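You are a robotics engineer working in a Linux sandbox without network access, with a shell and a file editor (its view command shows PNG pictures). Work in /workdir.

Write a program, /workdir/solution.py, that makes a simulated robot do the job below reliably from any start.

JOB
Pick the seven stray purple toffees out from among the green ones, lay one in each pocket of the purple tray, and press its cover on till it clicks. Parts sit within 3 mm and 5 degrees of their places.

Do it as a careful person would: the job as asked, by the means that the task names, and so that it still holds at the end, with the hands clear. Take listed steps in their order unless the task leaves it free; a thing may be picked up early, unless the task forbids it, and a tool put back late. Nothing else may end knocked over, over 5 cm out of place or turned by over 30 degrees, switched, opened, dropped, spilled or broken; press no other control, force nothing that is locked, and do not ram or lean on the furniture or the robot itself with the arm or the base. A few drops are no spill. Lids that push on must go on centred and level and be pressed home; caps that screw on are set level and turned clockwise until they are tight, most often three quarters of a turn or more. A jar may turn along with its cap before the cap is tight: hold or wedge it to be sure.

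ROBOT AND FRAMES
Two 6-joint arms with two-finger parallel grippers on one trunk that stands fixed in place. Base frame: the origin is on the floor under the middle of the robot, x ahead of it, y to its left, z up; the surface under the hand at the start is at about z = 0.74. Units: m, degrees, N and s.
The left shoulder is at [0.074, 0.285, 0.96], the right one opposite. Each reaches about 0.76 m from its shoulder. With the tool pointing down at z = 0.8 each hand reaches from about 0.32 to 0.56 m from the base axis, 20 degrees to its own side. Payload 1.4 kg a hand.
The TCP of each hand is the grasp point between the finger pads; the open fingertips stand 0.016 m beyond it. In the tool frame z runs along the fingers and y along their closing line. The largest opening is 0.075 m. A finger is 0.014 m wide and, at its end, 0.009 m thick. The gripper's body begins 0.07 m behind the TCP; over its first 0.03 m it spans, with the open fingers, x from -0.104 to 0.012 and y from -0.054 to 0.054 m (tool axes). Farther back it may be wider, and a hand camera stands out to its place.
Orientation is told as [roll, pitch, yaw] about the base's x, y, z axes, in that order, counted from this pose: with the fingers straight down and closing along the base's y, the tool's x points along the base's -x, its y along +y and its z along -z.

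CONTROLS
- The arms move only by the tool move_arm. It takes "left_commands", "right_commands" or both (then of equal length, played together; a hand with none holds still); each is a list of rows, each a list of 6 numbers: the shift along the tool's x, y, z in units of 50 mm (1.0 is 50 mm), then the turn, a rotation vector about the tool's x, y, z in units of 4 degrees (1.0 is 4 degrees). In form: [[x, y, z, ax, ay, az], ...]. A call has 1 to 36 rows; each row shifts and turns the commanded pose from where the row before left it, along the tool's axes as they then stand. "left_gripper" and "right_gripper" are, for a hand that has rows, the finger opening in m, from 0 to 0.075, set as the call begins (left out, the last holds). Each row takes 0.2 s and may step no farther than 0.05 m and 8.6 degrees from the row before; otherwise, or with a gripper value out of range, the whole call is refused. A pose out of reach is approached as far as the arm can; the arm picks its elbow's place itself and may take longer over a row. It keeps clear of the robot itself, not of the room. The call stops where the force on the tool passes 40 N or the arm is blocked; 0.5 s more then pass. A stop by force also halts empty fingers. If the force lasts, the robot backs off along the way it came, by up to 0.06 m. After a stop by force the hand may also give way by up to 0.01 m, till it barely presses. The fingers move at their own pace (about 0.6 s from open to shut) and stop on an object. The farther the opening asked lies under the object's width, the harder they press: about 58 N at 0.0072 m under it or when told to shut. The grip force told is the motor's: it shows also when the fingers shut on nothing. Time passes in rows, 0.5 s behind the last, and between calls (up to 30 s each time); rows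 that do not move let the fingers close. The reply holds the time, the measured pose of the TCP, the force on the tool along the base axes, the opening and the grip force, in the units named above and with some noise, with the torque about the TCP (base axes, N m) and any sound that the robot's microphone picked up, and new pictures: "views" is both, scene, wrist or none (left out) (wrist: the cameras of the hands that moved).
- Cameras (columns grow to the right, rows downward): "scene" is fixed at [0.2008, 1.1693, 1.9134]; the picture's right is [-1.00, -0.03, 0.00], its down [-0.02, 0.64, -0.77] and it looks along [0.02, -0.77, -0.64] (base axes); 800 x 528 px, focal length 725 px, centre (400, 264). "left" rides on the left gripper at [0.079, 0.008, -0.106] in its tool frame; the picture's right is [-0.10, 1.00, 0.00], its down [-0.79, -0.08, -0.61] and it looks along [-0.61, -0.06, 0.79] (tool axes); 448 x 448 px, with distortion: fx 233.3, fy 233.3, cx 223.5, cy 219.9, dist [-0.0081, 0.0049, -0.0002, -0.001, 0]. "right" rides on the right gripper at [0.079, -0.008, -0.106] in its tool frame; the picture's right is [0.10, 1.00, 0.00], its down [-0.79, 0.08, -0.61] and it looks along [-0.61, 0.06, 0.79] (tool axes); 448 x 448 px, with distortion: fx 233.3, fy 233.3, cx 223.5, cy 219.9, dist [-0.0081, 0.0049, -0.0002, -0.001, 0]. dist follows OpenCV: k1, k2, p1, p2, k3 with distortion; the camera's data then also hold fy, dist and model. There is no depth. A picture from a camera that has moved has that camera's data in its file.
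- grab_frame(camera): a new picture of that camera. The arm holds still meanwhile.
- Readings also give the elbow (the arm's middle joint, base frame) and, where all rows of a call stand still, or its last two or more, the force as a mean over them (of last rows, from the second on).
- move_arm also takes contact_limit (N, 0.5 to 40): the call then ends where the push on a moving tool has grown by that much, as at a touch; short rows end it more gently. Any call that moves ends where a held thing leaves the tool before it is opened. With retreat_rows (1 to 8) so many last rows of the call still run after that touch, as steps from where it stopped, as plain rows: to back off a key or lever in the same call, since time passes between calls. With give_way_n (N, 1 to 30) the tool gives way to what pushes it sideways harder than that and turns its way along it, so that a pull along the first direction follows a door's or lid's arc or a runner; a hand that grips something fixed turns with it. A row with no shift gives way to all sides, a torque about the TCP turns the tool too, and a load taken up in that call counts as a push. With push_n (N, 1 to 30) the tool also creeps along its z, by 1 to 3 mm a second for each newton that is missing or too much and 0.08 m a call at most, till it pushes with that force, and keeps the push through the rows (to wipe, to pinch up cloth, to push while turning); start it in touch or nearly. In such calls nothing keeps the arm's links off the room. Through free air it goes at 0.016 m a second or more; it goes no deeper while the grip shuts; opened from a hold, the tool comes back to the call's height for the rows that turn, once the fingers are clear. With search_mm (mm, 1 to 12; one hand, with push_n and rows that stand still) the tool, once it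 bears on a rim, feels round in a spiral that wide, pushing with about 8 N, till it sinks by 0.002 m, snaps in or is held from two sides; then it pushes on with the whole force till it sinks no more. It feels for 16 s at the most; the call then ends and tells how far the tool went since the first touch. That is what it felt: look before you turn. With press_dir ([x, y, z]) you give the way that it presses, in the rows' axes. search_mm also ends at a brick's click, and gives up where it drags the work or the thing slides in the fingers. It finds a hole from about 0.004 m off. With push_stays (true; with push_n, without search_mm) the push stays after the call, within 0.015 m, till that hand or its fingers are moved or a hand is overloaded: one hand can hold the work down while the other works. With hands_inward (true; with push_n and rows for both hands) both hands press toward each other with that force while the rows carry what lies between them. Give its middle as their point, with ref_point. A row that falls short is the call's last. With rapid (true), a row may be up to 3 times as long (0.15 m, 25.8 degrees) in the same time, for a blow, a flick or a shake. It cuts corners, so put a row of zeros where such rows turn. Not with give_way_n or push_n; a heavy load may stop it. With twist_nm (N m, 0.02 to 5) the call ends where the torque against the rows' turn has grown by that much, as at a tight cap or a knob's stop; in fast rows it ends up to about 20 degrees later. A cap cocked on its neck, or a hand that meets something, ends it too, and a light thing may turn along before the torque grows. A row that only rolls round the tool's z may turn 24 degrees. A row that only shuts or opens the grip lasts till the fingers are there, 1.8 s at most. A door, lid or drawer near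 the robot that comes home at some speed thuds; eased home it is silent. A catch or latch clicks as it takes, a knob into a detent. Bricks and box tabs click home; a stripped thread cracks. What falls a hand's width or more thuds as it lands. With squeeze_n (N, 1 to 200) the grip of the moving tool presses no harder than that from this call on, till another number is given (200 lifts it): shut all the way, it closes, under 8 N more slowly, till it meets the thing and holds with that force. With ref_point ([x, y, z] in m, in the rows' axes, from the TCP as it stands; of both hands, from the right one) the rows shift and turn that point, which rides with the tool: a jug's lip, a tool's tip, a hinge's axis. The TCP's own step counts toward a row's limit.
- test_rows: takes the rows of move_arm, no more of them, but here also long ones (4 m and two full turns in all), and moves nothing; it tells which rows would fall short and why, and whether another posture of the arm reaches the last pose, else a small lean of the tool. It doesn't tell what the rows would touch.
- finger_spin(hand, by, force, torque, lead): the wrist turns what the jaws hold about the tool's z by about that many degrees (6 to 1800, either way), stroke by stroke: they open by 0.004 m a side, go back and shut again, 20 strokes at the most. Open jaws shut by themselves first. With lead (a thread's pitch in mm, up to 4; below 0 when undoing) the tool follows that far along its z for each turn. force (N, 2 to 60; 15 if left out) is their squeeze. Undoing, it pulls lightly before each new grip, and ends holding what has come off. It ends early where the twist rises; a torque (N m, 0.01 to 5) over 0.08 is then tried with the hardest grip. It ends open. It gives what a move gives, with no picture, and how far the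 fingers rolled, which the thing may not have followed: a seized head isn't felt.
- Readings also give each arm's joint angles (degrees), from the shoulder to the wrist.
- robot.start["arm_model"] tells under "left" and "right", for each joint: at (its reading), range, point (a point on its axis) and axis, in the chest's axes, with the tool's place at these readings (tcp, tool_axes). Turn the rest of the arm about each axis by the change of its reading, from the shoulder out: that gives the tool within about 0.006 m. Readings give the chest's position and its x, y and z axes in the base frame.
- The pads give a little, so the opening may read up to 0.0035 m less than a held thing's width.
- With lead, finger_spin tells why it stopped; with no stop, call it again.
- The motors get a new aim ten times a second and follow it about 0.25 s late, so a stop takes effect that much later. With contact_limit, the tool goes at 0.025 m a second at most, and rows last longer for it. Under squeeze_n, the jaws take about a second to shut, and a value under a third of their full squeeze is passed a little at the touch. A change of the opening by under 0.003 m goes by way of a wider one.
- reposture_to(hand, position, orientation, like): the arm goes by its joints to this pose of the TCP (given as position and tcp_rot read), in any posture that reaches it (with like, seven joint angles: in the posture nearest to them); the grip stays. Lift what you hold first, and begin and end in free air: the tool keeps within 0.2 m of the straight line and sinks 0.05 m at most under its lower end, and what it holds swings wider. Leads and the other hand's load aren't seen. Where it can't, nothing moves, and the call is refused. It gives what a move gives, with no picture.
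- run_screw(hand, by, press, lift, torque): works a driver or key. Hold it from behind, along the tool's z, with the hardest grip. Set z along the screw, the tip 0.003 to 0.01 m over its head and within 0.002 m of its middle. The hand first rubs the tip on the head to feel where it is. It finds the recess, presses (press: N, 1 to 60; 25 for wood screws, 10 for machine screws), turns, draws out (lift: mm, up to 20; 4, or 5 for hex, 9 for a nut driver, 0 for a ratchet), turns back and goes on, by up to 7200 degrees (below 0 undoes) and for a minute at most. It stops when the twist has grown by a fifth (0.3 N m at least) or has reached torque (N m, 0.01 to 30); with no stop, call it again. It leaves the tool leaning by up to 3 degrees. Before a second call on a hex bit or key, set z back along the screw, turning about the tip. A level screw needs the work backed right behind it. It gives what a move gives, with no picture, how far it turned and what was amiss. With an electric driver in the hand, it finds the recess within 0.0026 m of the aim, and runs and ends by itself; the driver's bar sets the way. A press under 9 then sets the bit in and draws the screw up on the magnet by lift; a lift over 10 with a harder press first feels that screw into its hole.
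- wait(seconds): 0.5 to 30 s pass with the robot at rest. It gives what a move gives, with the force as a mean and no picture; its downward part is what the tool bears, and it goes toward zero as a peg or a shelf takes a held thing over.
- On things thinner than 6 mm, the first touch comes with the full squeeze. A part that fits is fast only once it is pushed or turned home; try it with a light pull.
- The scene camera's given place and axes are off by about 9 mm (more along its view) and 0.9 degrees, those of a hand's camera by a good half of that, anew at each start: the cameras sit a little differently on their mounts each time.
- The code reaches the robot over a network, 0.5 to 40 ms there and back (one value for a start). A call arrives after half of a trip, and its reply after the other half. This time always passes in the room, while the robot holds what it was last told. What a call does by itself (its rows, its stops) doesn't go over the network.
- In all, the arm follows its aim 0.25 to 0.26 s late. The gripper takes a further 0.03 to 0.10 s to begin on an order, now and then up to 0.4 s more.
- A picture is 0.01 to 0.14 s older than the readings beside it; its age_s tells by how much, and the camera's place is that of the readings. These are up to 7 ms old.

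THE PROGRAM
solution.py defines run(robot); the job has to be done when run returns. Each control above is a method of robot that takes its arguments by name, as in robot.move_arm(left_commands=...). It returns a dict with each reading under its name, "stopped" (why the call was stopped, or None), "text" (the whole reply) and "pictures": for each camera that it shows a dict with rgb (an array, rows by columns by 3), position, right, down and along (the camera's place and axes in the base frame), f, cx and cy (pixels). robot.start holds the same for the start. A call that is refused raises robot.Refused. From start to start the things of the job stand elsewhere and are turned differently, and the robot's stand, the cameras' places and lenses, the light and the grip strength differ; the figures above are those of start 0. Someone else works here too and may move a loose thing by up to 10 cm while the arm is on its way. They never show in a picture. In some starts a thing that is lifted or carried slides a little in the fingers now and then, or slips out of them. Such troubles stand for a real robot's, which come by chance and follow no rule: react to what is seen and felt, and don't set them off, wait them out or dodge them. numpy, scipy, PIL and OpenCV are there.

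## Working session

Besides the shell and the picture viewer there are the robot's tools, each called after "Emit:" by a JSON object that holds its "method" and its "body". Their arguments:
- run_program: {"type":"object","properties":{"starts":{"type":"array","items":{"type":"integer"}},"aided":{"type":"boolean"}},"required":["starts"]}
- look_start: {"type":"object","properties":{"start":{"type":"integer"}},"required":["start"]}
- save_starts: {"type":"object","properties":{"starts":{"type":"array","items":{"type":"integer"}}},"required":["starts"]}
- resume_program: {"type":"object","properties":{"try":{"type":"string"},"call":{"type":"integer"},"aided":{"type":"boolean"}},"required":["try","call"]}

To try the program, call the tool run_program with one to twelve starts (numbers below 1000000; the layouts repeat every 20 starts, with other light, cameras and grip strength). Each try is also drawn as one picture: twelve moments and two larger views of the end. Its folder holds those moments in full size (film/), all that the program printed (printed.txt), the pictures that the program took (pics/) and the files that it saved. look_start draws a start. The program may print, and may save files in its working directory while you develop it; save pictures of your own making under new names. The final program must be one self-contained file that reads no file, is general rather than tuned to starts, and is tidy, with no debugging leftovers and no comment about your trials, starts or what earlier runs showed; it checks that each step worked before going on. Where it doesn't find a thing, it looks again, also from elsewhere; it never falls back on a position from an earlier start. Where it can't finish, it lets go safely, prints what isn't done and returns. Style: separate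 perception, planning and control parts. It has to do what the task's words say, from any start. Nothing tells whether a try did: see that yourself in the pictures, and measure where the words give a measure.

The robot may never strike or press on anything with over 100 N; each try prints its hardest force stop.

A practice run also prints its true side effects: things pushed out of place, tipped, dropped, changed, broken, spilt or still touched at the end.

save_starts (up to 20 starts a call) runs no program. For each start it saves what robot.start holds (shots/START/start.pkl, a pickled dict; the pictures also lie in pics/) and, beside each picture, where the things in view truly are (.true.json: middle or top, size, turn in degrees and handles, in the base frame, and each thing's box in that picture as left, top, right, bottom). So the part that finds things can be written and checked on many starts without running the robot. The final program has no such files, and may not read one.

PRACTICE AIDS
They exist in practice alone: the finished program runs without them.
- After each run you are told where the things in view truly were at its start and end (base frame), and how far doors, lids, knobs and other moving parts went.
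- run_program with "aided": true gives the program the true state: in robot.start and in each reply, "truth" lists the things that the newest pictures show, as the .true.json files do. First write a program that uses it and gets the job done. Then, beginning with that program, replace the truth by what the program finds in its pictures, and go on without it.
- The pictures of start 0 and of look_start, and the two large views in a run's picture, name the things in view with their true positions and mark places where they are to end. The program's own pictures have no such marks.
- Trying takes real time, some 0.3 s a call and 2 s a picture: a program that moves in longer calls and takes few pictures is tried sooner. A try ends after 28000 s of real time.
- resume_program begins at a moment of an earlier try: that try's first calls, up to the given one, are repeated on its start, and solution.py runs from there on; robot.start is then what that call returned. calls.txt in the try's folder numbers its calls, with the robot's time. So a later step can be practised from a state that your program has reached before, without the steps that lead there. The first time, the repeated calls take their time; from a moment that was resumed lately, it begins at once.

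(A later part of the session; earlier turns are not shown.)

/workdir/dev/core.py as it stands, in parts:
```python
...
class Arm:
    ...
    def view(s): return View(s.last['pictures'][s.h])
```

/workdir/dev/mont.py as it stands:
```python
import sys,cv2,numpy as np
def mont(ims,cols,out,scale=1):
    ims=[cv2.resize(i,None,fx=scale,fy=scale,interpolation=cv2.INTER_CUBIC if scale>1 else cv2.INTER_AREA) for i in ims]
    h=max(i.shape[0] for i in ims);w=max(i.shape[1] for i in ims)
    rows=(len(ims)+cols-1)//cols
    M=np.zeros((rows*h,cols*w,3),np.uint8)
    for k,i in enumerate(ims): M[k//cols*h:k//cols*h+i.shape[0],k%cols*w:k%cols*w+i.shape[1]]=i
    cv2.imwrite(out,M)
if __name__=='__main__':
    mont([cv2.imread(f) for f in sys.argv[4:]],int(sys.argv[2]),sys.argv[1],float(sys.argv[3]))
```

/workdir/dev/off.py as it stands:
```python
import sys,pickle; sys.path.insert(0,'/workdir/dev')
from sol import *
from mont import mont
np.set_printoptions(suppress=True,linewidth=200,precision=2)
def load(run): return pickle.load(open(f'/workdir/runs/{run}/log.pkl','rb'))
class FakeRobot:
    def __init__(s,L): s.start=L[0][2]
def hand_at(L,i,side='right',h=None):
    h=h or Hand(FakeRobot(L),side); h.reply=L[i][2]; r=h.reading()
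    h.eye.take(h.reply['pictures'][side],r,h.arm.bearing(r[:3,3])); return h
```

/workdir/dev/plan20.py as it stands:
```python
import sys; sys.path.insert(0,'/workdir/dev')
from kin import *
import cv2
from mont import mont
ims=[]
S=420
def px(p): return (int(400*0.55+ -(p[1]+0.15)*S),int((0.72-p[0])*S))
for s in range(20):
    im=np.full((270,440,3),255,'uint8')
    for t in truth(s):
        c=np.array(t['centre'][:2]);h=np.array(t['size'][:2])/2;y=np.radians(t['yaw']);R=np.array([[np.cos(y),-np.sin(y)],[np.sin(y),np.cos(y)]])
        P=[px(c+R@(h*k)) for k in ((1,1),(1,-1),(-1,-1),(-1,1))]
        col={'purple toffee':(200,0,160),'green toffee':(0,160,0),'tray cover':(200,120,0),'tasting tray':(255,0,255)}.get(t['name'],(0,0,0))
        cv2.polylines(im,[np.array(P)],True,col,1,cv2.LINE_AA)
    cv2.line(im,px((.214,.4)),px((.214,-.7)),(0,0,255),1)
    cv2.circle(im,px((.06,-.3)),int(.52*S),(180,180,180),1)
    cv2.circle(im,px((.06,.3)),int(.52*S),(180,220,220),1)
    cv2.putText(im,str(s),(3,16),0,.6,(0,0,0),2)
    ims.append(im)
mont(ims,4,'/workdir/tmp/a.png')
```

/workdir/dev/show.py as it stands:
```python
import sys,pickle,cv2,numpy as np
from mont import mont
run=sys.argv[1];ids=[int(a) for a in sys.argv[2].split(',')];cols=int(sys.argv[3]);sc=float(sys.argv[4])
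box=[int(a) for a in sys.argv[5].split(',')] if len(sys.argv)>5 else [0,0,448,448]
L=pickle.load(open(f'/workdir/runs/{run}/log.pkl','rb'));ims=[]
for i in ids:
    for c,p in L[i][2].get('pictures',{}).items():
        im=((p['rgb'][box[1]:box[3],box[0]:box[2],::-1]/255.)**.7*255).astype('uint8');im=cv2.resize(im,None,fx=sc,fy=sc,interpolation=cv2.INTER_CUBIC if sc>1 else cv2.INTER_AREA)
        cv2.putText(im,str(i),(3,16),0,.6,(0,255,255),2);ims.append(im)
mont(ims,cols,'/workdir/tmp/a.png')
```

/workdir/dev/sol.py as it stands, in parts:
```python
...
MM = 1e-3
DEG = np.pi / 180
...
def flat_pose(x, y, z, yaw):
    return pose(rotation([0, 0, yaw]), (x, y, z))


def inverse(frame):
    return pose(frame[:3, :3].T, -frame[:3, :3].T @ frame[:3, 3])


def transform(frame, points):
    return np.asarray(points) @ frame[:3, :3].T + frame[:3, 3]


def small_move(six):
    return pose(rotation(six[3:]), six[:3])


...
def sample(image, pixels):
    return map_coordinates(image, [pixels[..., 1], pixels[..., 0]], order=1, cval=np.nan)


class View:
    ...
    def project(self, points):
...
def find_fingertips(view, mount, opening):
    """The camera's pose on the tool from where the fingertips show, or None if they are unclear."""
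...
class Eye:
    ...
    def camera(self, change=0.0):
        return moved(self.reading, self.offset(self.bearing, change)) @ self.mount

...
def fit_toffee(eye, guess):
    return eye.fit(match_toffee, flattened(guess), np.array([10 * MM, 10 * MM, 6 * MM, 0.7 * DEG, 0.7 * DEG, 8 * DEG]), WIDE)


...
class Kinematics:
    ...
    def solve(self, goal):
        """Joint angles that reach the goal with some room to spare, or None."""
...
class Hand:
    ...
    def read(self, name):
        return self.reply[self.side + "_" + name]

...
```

```bash
cd /workdir && cut -c1-220 runs/011_start3/trace.txt | head -90
```

```text
1 4.2 park>swing>follow l [0.2799, 0.4034, 0.9801] [0.7, 0.4, 0.3] F[3.6, 1.3, 2.8] w0.0748 g0.1  
2 6.3 fill_tray>calibrate>swing>follow r [0.4397, -0.2005, 0.945] [0.4, -20.2, 0.2] F[1.3, 0.7, 0.8] w0.0751 g0.0  
   # mount [  79.75   -4.93 -113.75]
3 7.4 fill_tray>calibrate>swing>follow r [0.4415, -0.2487, 0.9401] [-0.1, -24.7, 10.1] F[5.1, 1.1, 1.3] w0.0751 g0.0  
   # mount [  79.86   -5.12 -113.44]
4 9.4 fill_tray>inspect_tray>locate_tray>look_at>swing>follow r [0.3203, -0.3388, 0.9104] [-0.1, 14.8, -7.7] F[-1.2, 0.0, -0.1] w0.0003 g35.3  
   # level match_tray [ 238.83 -342.33  740.  ] -91.96 282 370 [-1.8  -5.04 -7.44] True
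5 11.2 fill_tray>inspect_tray>look_at>swing>follow r [0.3103, -0.3583, 0.8471] [1.5, 25.1, -11.9] F[-0.2, 1.2, 1.2] w0.0003 g35.2  
   # level match_tray [ 242.92 -341.86  740.  ] -92.07 318 370 [ -0.94  -5.08 -10.34] True
   # ['empty', 'empty', 'empty', 'empty', 'empty', 'empty', 'empty']
6 14.5 fill_tray>survey>look_at>swing>follow r [0.3027, -0.0299, 0.9132] [1.4, 4.8, 48.3] F[-4.5, -5.0, -2.6] w0.0003 g35.3  
   # toffees [([336, -156, 739], 0.67), ([432, -76, 739], 0.86), ([332, -17, 743], 0.92), ([253, 42, 747], 0.86), ([348, 84, 743], 0.75), ([417, 39, 739], 0.61)]
7 16.3 fill_tray>survey>look_at>swing>follow r [0.3391, 0.0651, 0.9083] [1.2, -5.0, 52.8] F[-6.8, -8.6, -2.9] w0.0003 g35.0  
   # toffees [([411, 40, 738], 0.89), ([343, 85, 741], 0.89)]
8 19.6 fill_tray>survey>look_at>swing>follow r [0.3463, -0.2261, 0.9119] [0.7, 5.3, 15.1] F[5.8, 1.1, 1.4] w0.0003 g35.5  
   # toffees [([261, -93, 749], 0.94), ([442, -65, 750], 0.78), ([349, -142, 745], 0.83), ([344, -5, 751], 0.83)]
9 21.8 fill_tray>fetch>examine>look_at>swing>follow r [0.2746, -0.0813, 0.8379] [1.0, 4.7, 46.2] F[-1.3, -0.3, 2.5] w0.0003 g35.1  
   # toffees [([253, -107, 744], 0.92), ([258, 40, 748], 0.86), ([342, -157, 741], 0.89)]
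10 23.8 fill_tray>fetch>pick>swing>follow r [0.2536, -0.103, 0.8305] [3.6, 18.3, 78.4] F[-1.2, -2.0, 0.8] w0.0411 g0.0  
   # toffee [ 255.61 -112.02  746.62] 167.56 0.97
11 24.7 fill_tray>fetch>pick>go>follow r [0.2558, -0.1091, 0.7962] [3.7, 18.5, 78.7] F[-1.0, 0.1, 1.6] w0.0411 g0.1  
   # toffee [ 256.95 -112.69  747.35] 167.59 0.83
   # steer [ 1.7  -1.06 -6.74 -0.18  0.1  -0.05]
12 25.5 fill_tray>fetch>pick>steer>nudge>follow r [0.2555, -0.1109, 0.7886] [4.1, 19.0, 78.7] F[-0.5, 2.3, 0.7] w0.0411 g0.0  
   # toffee [ 256.87 -112.41  747.49] 167.42 0.81
   # steer [ 1.93  1.02  1.    0.25 -0.36 -0.08]
13 26.3 fill_tray>fetch>pick>steer>nudge>follow r [0.2571, -0.11, 0.7883] [3.9, 18.6, 78.6] F[-0.9, -0.1, -0.4] w0.0411 g0.1  
   # toffee [ 256.96 -112.24  748.14] 167.39 0.81
   # steer [ 0.43  0.29  1.95 -0.1  -0.1  -0.08]
14 27.3 fill_tray>fetch>pick>nudge>follow r [0.2585, -0.1077, 0.7743] [3.7, 18.2, 78.6] F[0.1, -1.0, 0.2] w0.0411 g0.0  
   # toffee [ 256.46 -112.25  748.36] 167.45 0.75
   # steer [-1.48 -2.02 -0.84 -0.46  0.17 -0.11]
15 29.9 fill_tray>fetch>pick>grip r [0.2586, -0.1092, 0.7739] [3.5, 18.7, 78.4] F[-0.5, 0.1, 0.2] w0.0302 g17.8  
   # toffee [ 257.81 -112.55  748.39] 166.96 0.69
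   # grip [-0.02 -3.34 15.19] planned [ 0.   -2.59 14.77]
16 31.3 fill_tray>fetch>pick>rise>follow r [0.2591, -0.1094, 0.8369] [3.7, 19.0, 78.5] F[-1.0, 0.0, -1.5] w0.0302 g17.4  
   # held 0.2 0.9 0.61
   # slipped [ 0.47  3.83 -8.48 27.49 -0.35  1.16] 0.72
17 34.8 fill_tray>fetch>put_in_pocket>swing>follow r [0.292, -0.4061, 0.8504] [2.1, -8.0, -3.2] F[3.4, -2.8, -0.8] w0.0302 g17.6  
   # held 0.2 1.0 0.75
   # slipped [ -0.36  -0.16   8.36 -25.37  -0.2   -0.81] 0.81
   # level match_tray [ 244.76 -338.62  740.  ] -90.8 220 370 [-1.88 -4.76 -0.18] True
18 36.5 fill_tray>fetch>put_in_pocket>go>follow r [0.2097, -0.4018, 0.7955] [3.8, 15.3, 0.1] F[1.5, -1.0, -0.2] w0.0302 g17.7  
   # level match_tray [ 246.27 -343.6   740.  ] -91.79 119 370 [-1.57 -4.93 -1.34] True
19 37.5 fill_tray>fetch>put_in_pocket>nudge>follow r [0.2096, -0.4091, 0.7811] [3.4, 15.4, -0.4] F[-0.1, 2.4, 2.0] w0.0302 g17.5  
   # level match_tray [ 246.02 -344.18  740.  ] -92.41 133 370 [-1.13 -5.08 -2.63] True
   # steer [ 0.11  0.12  2.97 -0.29  0.62 -1.03]
20 38.3 fill_tray>fetch>put_in_pocket>steer>nudge>follow r [0.212, -0.4102, 0.782] [3.2, 15.6, -1.3] F[-1.3, 1.3, -0.1] w0.0302 g17.8  
   # level match_tray [ 246.11 -344.    740.  ] -92.14 157 370 [-0.57 -5.12 -4.8 ] True
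   # steer [-1.89  1.23  4.24 -0.59  0.85  0.09]
21 39.1 fill_tray>fetch>put_in_pocket>steer>nudge>follow r [0.2084, -0.4089, 0.7845] [2.8, 16.9, -1.3] F[0.1, -0.8, -1.1] w0.0302 g17.3  
   # level match_tray [ 246.26 -343.29  740.  ] -91.79 152 370 [-0.21 -5.17 -5.66] True
   # steer [ 2.27  0.41  2.6  -0.48 -0.24  0.42]
22 40.0 fill_tray>fetch>put_in_pocket>steer>nudge>follow r [0.2104, -0.4085, 0.787] [2.3, 16.6, -1.4] F[-0.5, -0.3, 1.4] w0.0302 g17.9  
   # level match_tray [ 246.36 -343.32  740.  ] -91.62 167 370 [ 0.04 -5.12 -6.24] True
   # steer [ 0.55 -0.12  0.68 -0.24  0.18  0.55]
23 41.2 fill_tray>fetch>put_in_pocket>nudge>follow r [0.2124, -0.4092, 0.7809] [1.7, 16.5, -0.8] F[-0.2, -1.4, 0.4] w0.0302 g17.8  
   # level match_tray [ 246.08 -343.42  740.  ] -91.56 168 370 [ 0.14 -5.09 -6.42] True
   # sunk 3.75 [-0.45 -1.82  4.05 -0.58 -1.82  3.75 -0.45 -1.75  3.91 -0.58 -1.76  3.61]
24 42.6 fill_tray>fetch>put_in_pocket>release>grip r [0.2113, -0.4085, 0.7803] [1.7, 16.9, -1.1] F[-1.2, 0.1, -0.4] w0.0362 g0.1  
25 44.0 fill_tray>fetch>put_in_pocket>release>rise>follow r [0.2114, -0.4079, 0.84] [1.7, 17.0, -1.1] F[-0.3, 0.6, 0.0] w0.0362 g0.0  
26 45.4 fill_tray>fetch>inspect_tray>look_at>swing>follow r [0.3162, -0.3571, 0.8454] [-0.6, 25.0, -12.3] F[1.8, -1.7, -0.7] w0.0154 g0.1  
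   # level match_tray [ 243.04 -340.27  740.  ] -91.79 268 370 [ -0.75  -5.03 -10.51] True
   # pocket 0.0 [ 0.98  2.13  0.12 -0.08 -0.06 -0.81] 0.53
   # ['empty', 'empty', 'empty', 'filled', 'empty', 'empty', 'empty']
27 46.4 fill_tray>park>swing>follow l [0.2793, 0.4029, 0.9796] [0.6, 0.4, 0.3] F[1.1, 0.0, 0.9] w0.0748 g0.1  
28 47.1 fill_tray>inspect_tray>look_at>swing>follow r [0.3161, -0.3539, 0.8463] [0.7, 24.9, -11.6] F[3.6, -1.3, -1.5] w0.0 g45.0  
   # level match_tray [ 242.82 -339.74  740.  ] -91.91 273 370 [ -1.05  -5.04 -10.9 ] True
   # pocket 0.0 [ 1.01  2.13  0.12 -0.09 -0.07 -0.45] 0.44
   # ['empty', 'empty', 'empty', 'filled', 'empty', 'empty', 'empty']
29 50.2 fill_tray>survey>look_at>swing>follow r [0.3064, -0.0316, 0.9115] [1.0, 4.3, 48.5] F[0.1, -0.4, -0.8] w0.0 g45.6  
   # toffees [([433, -76, 741], 0.83), ([334, -17, 744], 0.86), ([338, -156, 740], 0.69), ([254, 42, 746], 0.72), ([350, 84, 742], 0.78)]
30 52.1 fill_tray>survey>look_at>swing>follow r [0.3401, 0.0651, 0.9097] [1.2, -5.1, 53.0] F[-6.1, -10.2, -2.7] w0.0 g45.2  
   # toffees [([343, 84, 740], 0.89), ([411, 40, 737], 0.86)]
31 53.4 fill_tray>park>swing>follow l [0.2792, 0.4029, 0.9796] [0.6, 0.4, 0.3] F[0.4, 0.4, -0.1] w0.0748 g0.0  
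32 57.4 fill_tray>inspect_tray>look_at>swing>follow r [0.3162, -0.3514, 0.8476] [1.1, 25.3, -11.2] F[5.2, -0.4, -1.5] w0.0 g45.2  
   # level match_tray [ 242.57 -341.51  740.  ] -92.08 274 370 [ -0.98  -4.97 -10.78] True
   # pocket 0.0 [ 1.36  2.38  0.12 -0.11 -0.03  0.02] 0.42
   # ['empty', 'empty', 'empty', 'filled', 'empty', 'empty', 'empty']
33 60.5 fill_tray>survey>look_at>swing>follow r [0.3058, -0.0335, 0.9104] [1.2, 4.3, 48.4] F[-1.0, -1.5, -1.2] w0.0 g45.5  
   # toffees [([254, 42, 746], 0.97), ([334, -17, 743], 0.94), ([433, -76, 740], 0.86), ([338, -156, 739], 0.75), ([349, 85, 742], 0.83)]
34 62.4 fill_tray>survey>look_at>swing>follow r [0.3406, 0.0656, 0.9093] [1.0, -5.4, 53.0] F[-6.1, -6.0, -2.4] w0.0 g45.5  
   # toffees [([343, 84, 741], 0.83), ([411, 40, 737], 0.97)]
35 63.7 fill_tray>park>swing>follow l [0.2791, 0.4028, 0.9795] [0.6, 0.4, 0.3] F[0.1, 0.7, 0.2] w0.0748 g0.0  
36 67.6 fill_tray>inspect_tray>look_at>swing>follow r [0.314, -0.3537, 0.8492] [0.9, 25.4, -11.8] F[0.3, 1.2, 0.1] w0.0 g45.2  
   # level match_tray [ 242.5  -341.77  740.  ] -92.09 281 370 [ -0.94  -5.03 -10.51] True
   # pocket 0.0 [ 0.65  2.22  0.14 -0.09 -0.04 -1.2 ] 0.5
   # ['empty', 'empty', 'empty', 'filled', 'empty', 'empty', 'empty']
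37 70.6 fill_tray>survey>look_at>swing>follow r [0.3036, -0.0326, 0.9104] [1.1, 4.4, 48.2] F[1.3, 1.5, 0.3] w0.0 g45.7  
   # toffees [([255, 42, 748], 0.89), ([434, -75, 740], 0.83), ([339, -155, 739], 0.72), ([334, -17, 745], 0.86), ([350, 84, 745], 0.67)]
```

```bash
cd /workdir/dev && python3 show.py 011_start3 15,16,17,18,22,23 3 2.2 120,150,340,370
```

```text
(no output)
```

View /workdir/tmp/a.png

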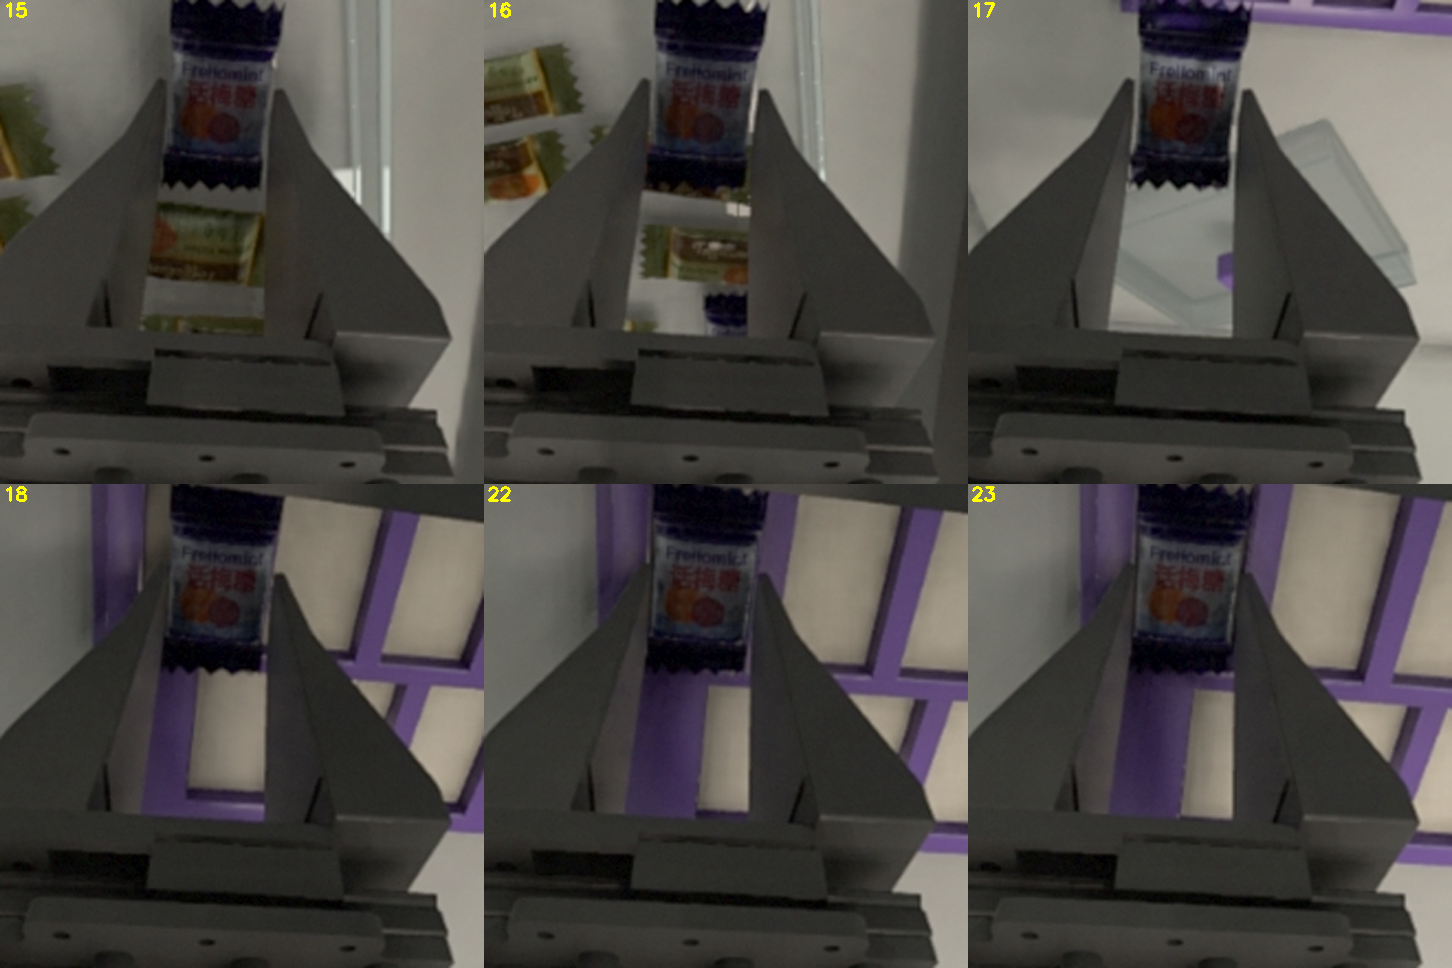

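```bash
cd /workdir/dev && cat > an14.py <<'EOF'
from off import *
import sol,time
L=load('011_start3');h=hand_at(L,2);e=h.eye;e.mount=find_fingertips(e.view,inverse(e.reading)@e.view.pose,h.read('width'))
e.error=np.array([-.94*DEG,-5.08*DEG,-10.34*MM])
hand_at(L,15,h=h);T=fit_toffee(e,flat_pose(.25781,-.11255,.74839,166.96*DEG)).pose
S=inverse(e.camera())@T
gx,gy=np.meshgrid(np.arange(-11,11.1,1.),np.arange(-17,17.1,1.))
P=np.dstack([gx,gy,8*np.sqrt((1-(gy/23)**2)*(1-(gx/18)**2))])*MM
def pat(view,fr,mode):
    px=view.project(transform(fr,P));c=np.log(np.dstack([np.nan_to_num(sample(view.soft[...,k],px)) for k in range(3)])+.03)
    if mode=='chroma': c=c-c.mean(2,keepdims=True);c=c-c.mean((0,1))
    else: c=c-cv2.GaussianBlur(c,(0,0),3)
    return c.ravel()/np.linalg.norm(c)
for mode in('chroma','hp'):
  hand_at(L,15,h=h);ref=pat(e.view,S,mode)
  for i in range(16,24):
    hand_at(L,i,h=h);v=e.view
    def mv(x): return S@small_move(np.r_[x[3],x[0],x[1],x[2],0,0])
    sp=np.array([5*MM,3*MM,8*DEG,.3*MM]);x=np.zeros(4)
    for _ in range(8):
        r=(pat(v,mv(x),mode)-ref)*40;J=np.array([((pat(v,mv(x+d),mode)-pat(v,mv(x-d),mode))*40)/2/np.abs(d).sum() for d in np.diag([.3*MM,.3*MM,1*DEG,.3*MM])]).T
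        x-=np.linalg.solve(J.T@J+np.diag(sp**-2),J.T@r+x*sp**-2)
    print(mode,i,'ncc0 %.3f'%(pat(v,S,mode)@ref),'fit %.3f'%(pat(v,mv(x),mode)@ref),x/[MM,MM,DEG,MM],'shift1mm %.3f'%(pat(v,mv([1*MM,0,0,0]),mode)@ref),'5deg %.3f'%(pat(v,mv([0,0,5*DEG,0]),mode)@ref))
EOF
python3 an14.py
```

```text
chroma 16 ncc0 0.986 fit 0.987 [-0.05 -0.38 -0.34 -0.03] shift1mm 0.947 5deg 0.963
chroma 17 ncc0 0.968 fit 0.969 [ 0.13  1.02 -1.17  0.07] shift1mm 0.918 5deg 0.952
chroma 18 ncc0 0.971 fit 0.973 [-0.05  0.97 -2.79 -0.02] shift1mm 0.922 5deg 0.953
chroma 19 ncc0 0.963 fit 0.968 [-0.06  1.55 -4.52 -0.06] shift1mm 0.916 5deg 0.944
chroma 20 ncc0 0.962 fit 0.965 [-0.01  1.5  -4.13 -0.02] shift1mm 0.917 5deg 0.941
chroma 21 ncc0 0.970 fit 0.973 [-0.19  1.01 -3.98  0.01] shift1mm 0.919 5deg 0.950
chroma 22 ncc0 0.978 fit 0.979 [-0.04  0.84 -2.47  0.  ] shift1mm 0.928 5deg 0.958
chroma 23 ncc0 0.970 fit 0.974 [ 0.07  1.62 -3.72 -0.03] shift1mm 0.923 5deg 0.949
hp 16 ncc0 0.969 fit 0.970 [-0.6  -1.56 -1.39  0.05] shift1mm 0.704 5deg 0.864
hp 17 ncc0 0.819 fit 0.826 [-0.22 -0.   -2.52 -0.1 ] shift1mm 0.651 5deg 0.705
hp 18 ncc0 0.922 fit 0.925 [ 0.38  0.92  0.47 -0.04] shift1mm 0.749 5deg 0.808
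hp 19 ncc0 0.913 fit 0.914 [ 0.14  0.44 -0.01 -0.03] shift1mm 0.701 5deg 0.802
hp 20 ncc0 0.925 fit 0.930 [ 0.42  1.26 -0.01 -0.04] shift1mm 0.756 5deg 0.799
hp 21 ncc0 0.934 fit 0.935 [ 0.23  0.63  0.24 -0.  ] shift1mm 0.729 5deg 0.819
hp 22 ncc0 0.943 fit 0.946 [ 0.23  0.57 -0.06 -0.03] shift1mm 0.756 5deg 0.819
hp 23 ncc0 0.923 fit 0.928 [ 0.49  1.5   0.01 -0.01] shift1mm 0.755 5deg 0.794
```

```bash
cd /workdir/dev && cp p1.py p1_v1.py && cp p2.py p2_v1.py && cp p3.py p3_v1.py && grep -n "def match_tray" -A 32 p1.py && python3 plan20.py 2>&1 | tail -3
```

```text
259:def match_tray(view, frame, radius):
260-    """The tray's border, then its pockets; which edge shows depends on where the camera is."""
261-    eye = inverse(frame)[:3, 3]
262-    away = TRAY_BORDER_OUT
263-    flange, deck, eye_at = np.abs(away) @ TRAY_HALF, np.abs(away) @ DECK_HALF, away @ eye[:2]
264-    side_shows = eye_at > flange
265-    deck_hides = ~side_shows & ((deck - eye_at) / (eye[2] - DECK_H) > (flange - eye_at) / (eye[2] - FLANGE_H))
266-    border = with_z(TRAY_BORDER + away * np.where(deck_hides, deck - flange, 0)[:, None],
267-                    np.where(side_shows, 0, np.where(deck_hides, DECK_H, FLANGE_H)))
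268-    rim, out = rectangle_points(POCKET_HALF, 5 * MM, 5 * MM)
269-    rim, out = (POCKETS[:, None] + rim).reshape(-1, 2), np.tile(out, (len(POCKETS), 1))
270-    slope = ((eye[:2] - rim) * out).sum(1) / (eye[2] - DECK_H)
271-    liner_shows = slope * (DECK_H - POCKET_FLOOR_H) < LINER_INSET
272-    rim = with_z(rim - out * (LINER_INSET * liner_shows)[:, None], np.where(liner_shows, POCKET_FLOOR_H, DECK_H))
273-    points = np.vstack([border, rim])
274-    pixels, normals, rise = view.edges(view.green, frame, points, with_z(np.vstack([away, -out])), radius)
275-    inside, outside = pixels - 2.5 * normals, pixels + 2.5 * normals
276-    good = ((rise > 0.1) & (sample(view.purple, inside) > 0.2) & (sample(view.purple, outside) < 0.15)
277-            & (sample(view.green, outside) > 0.4))
278-    return Matches((points, pixels, normals, good))
279-
280-
281-def border_found(hits):
282-    """Whether the tray's border pins it down both ways."""
283-    sides = [hits[:len(TRAY_BORDER)][TRAY_BORDER_OUT @ out > 0.5].mean() for out in ((1, 0), (-1, 0), (0, 1), (0, -1))]
284-    return min(max(sides[:2]), max(sides[2:])) > 0.35
285-
286-
287-def toffee_outline():
288-    """Points on the two crimps: halfway up each tooth, and along the crimps' sides."""
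289-    ends = [(x, s * 28.25, 0, 0, s, 0) for s in (-1, 1) for x in np.arange(-13.95, 14, 3.1)]
290-    sides = [(s * 15.4, e * y, 0, s, 0, 0) for e in (-1, 1) for s in (-1, 1) for y in (21, 23, 25, 27)]
291-    table = np.array(ends + sides, float)
```

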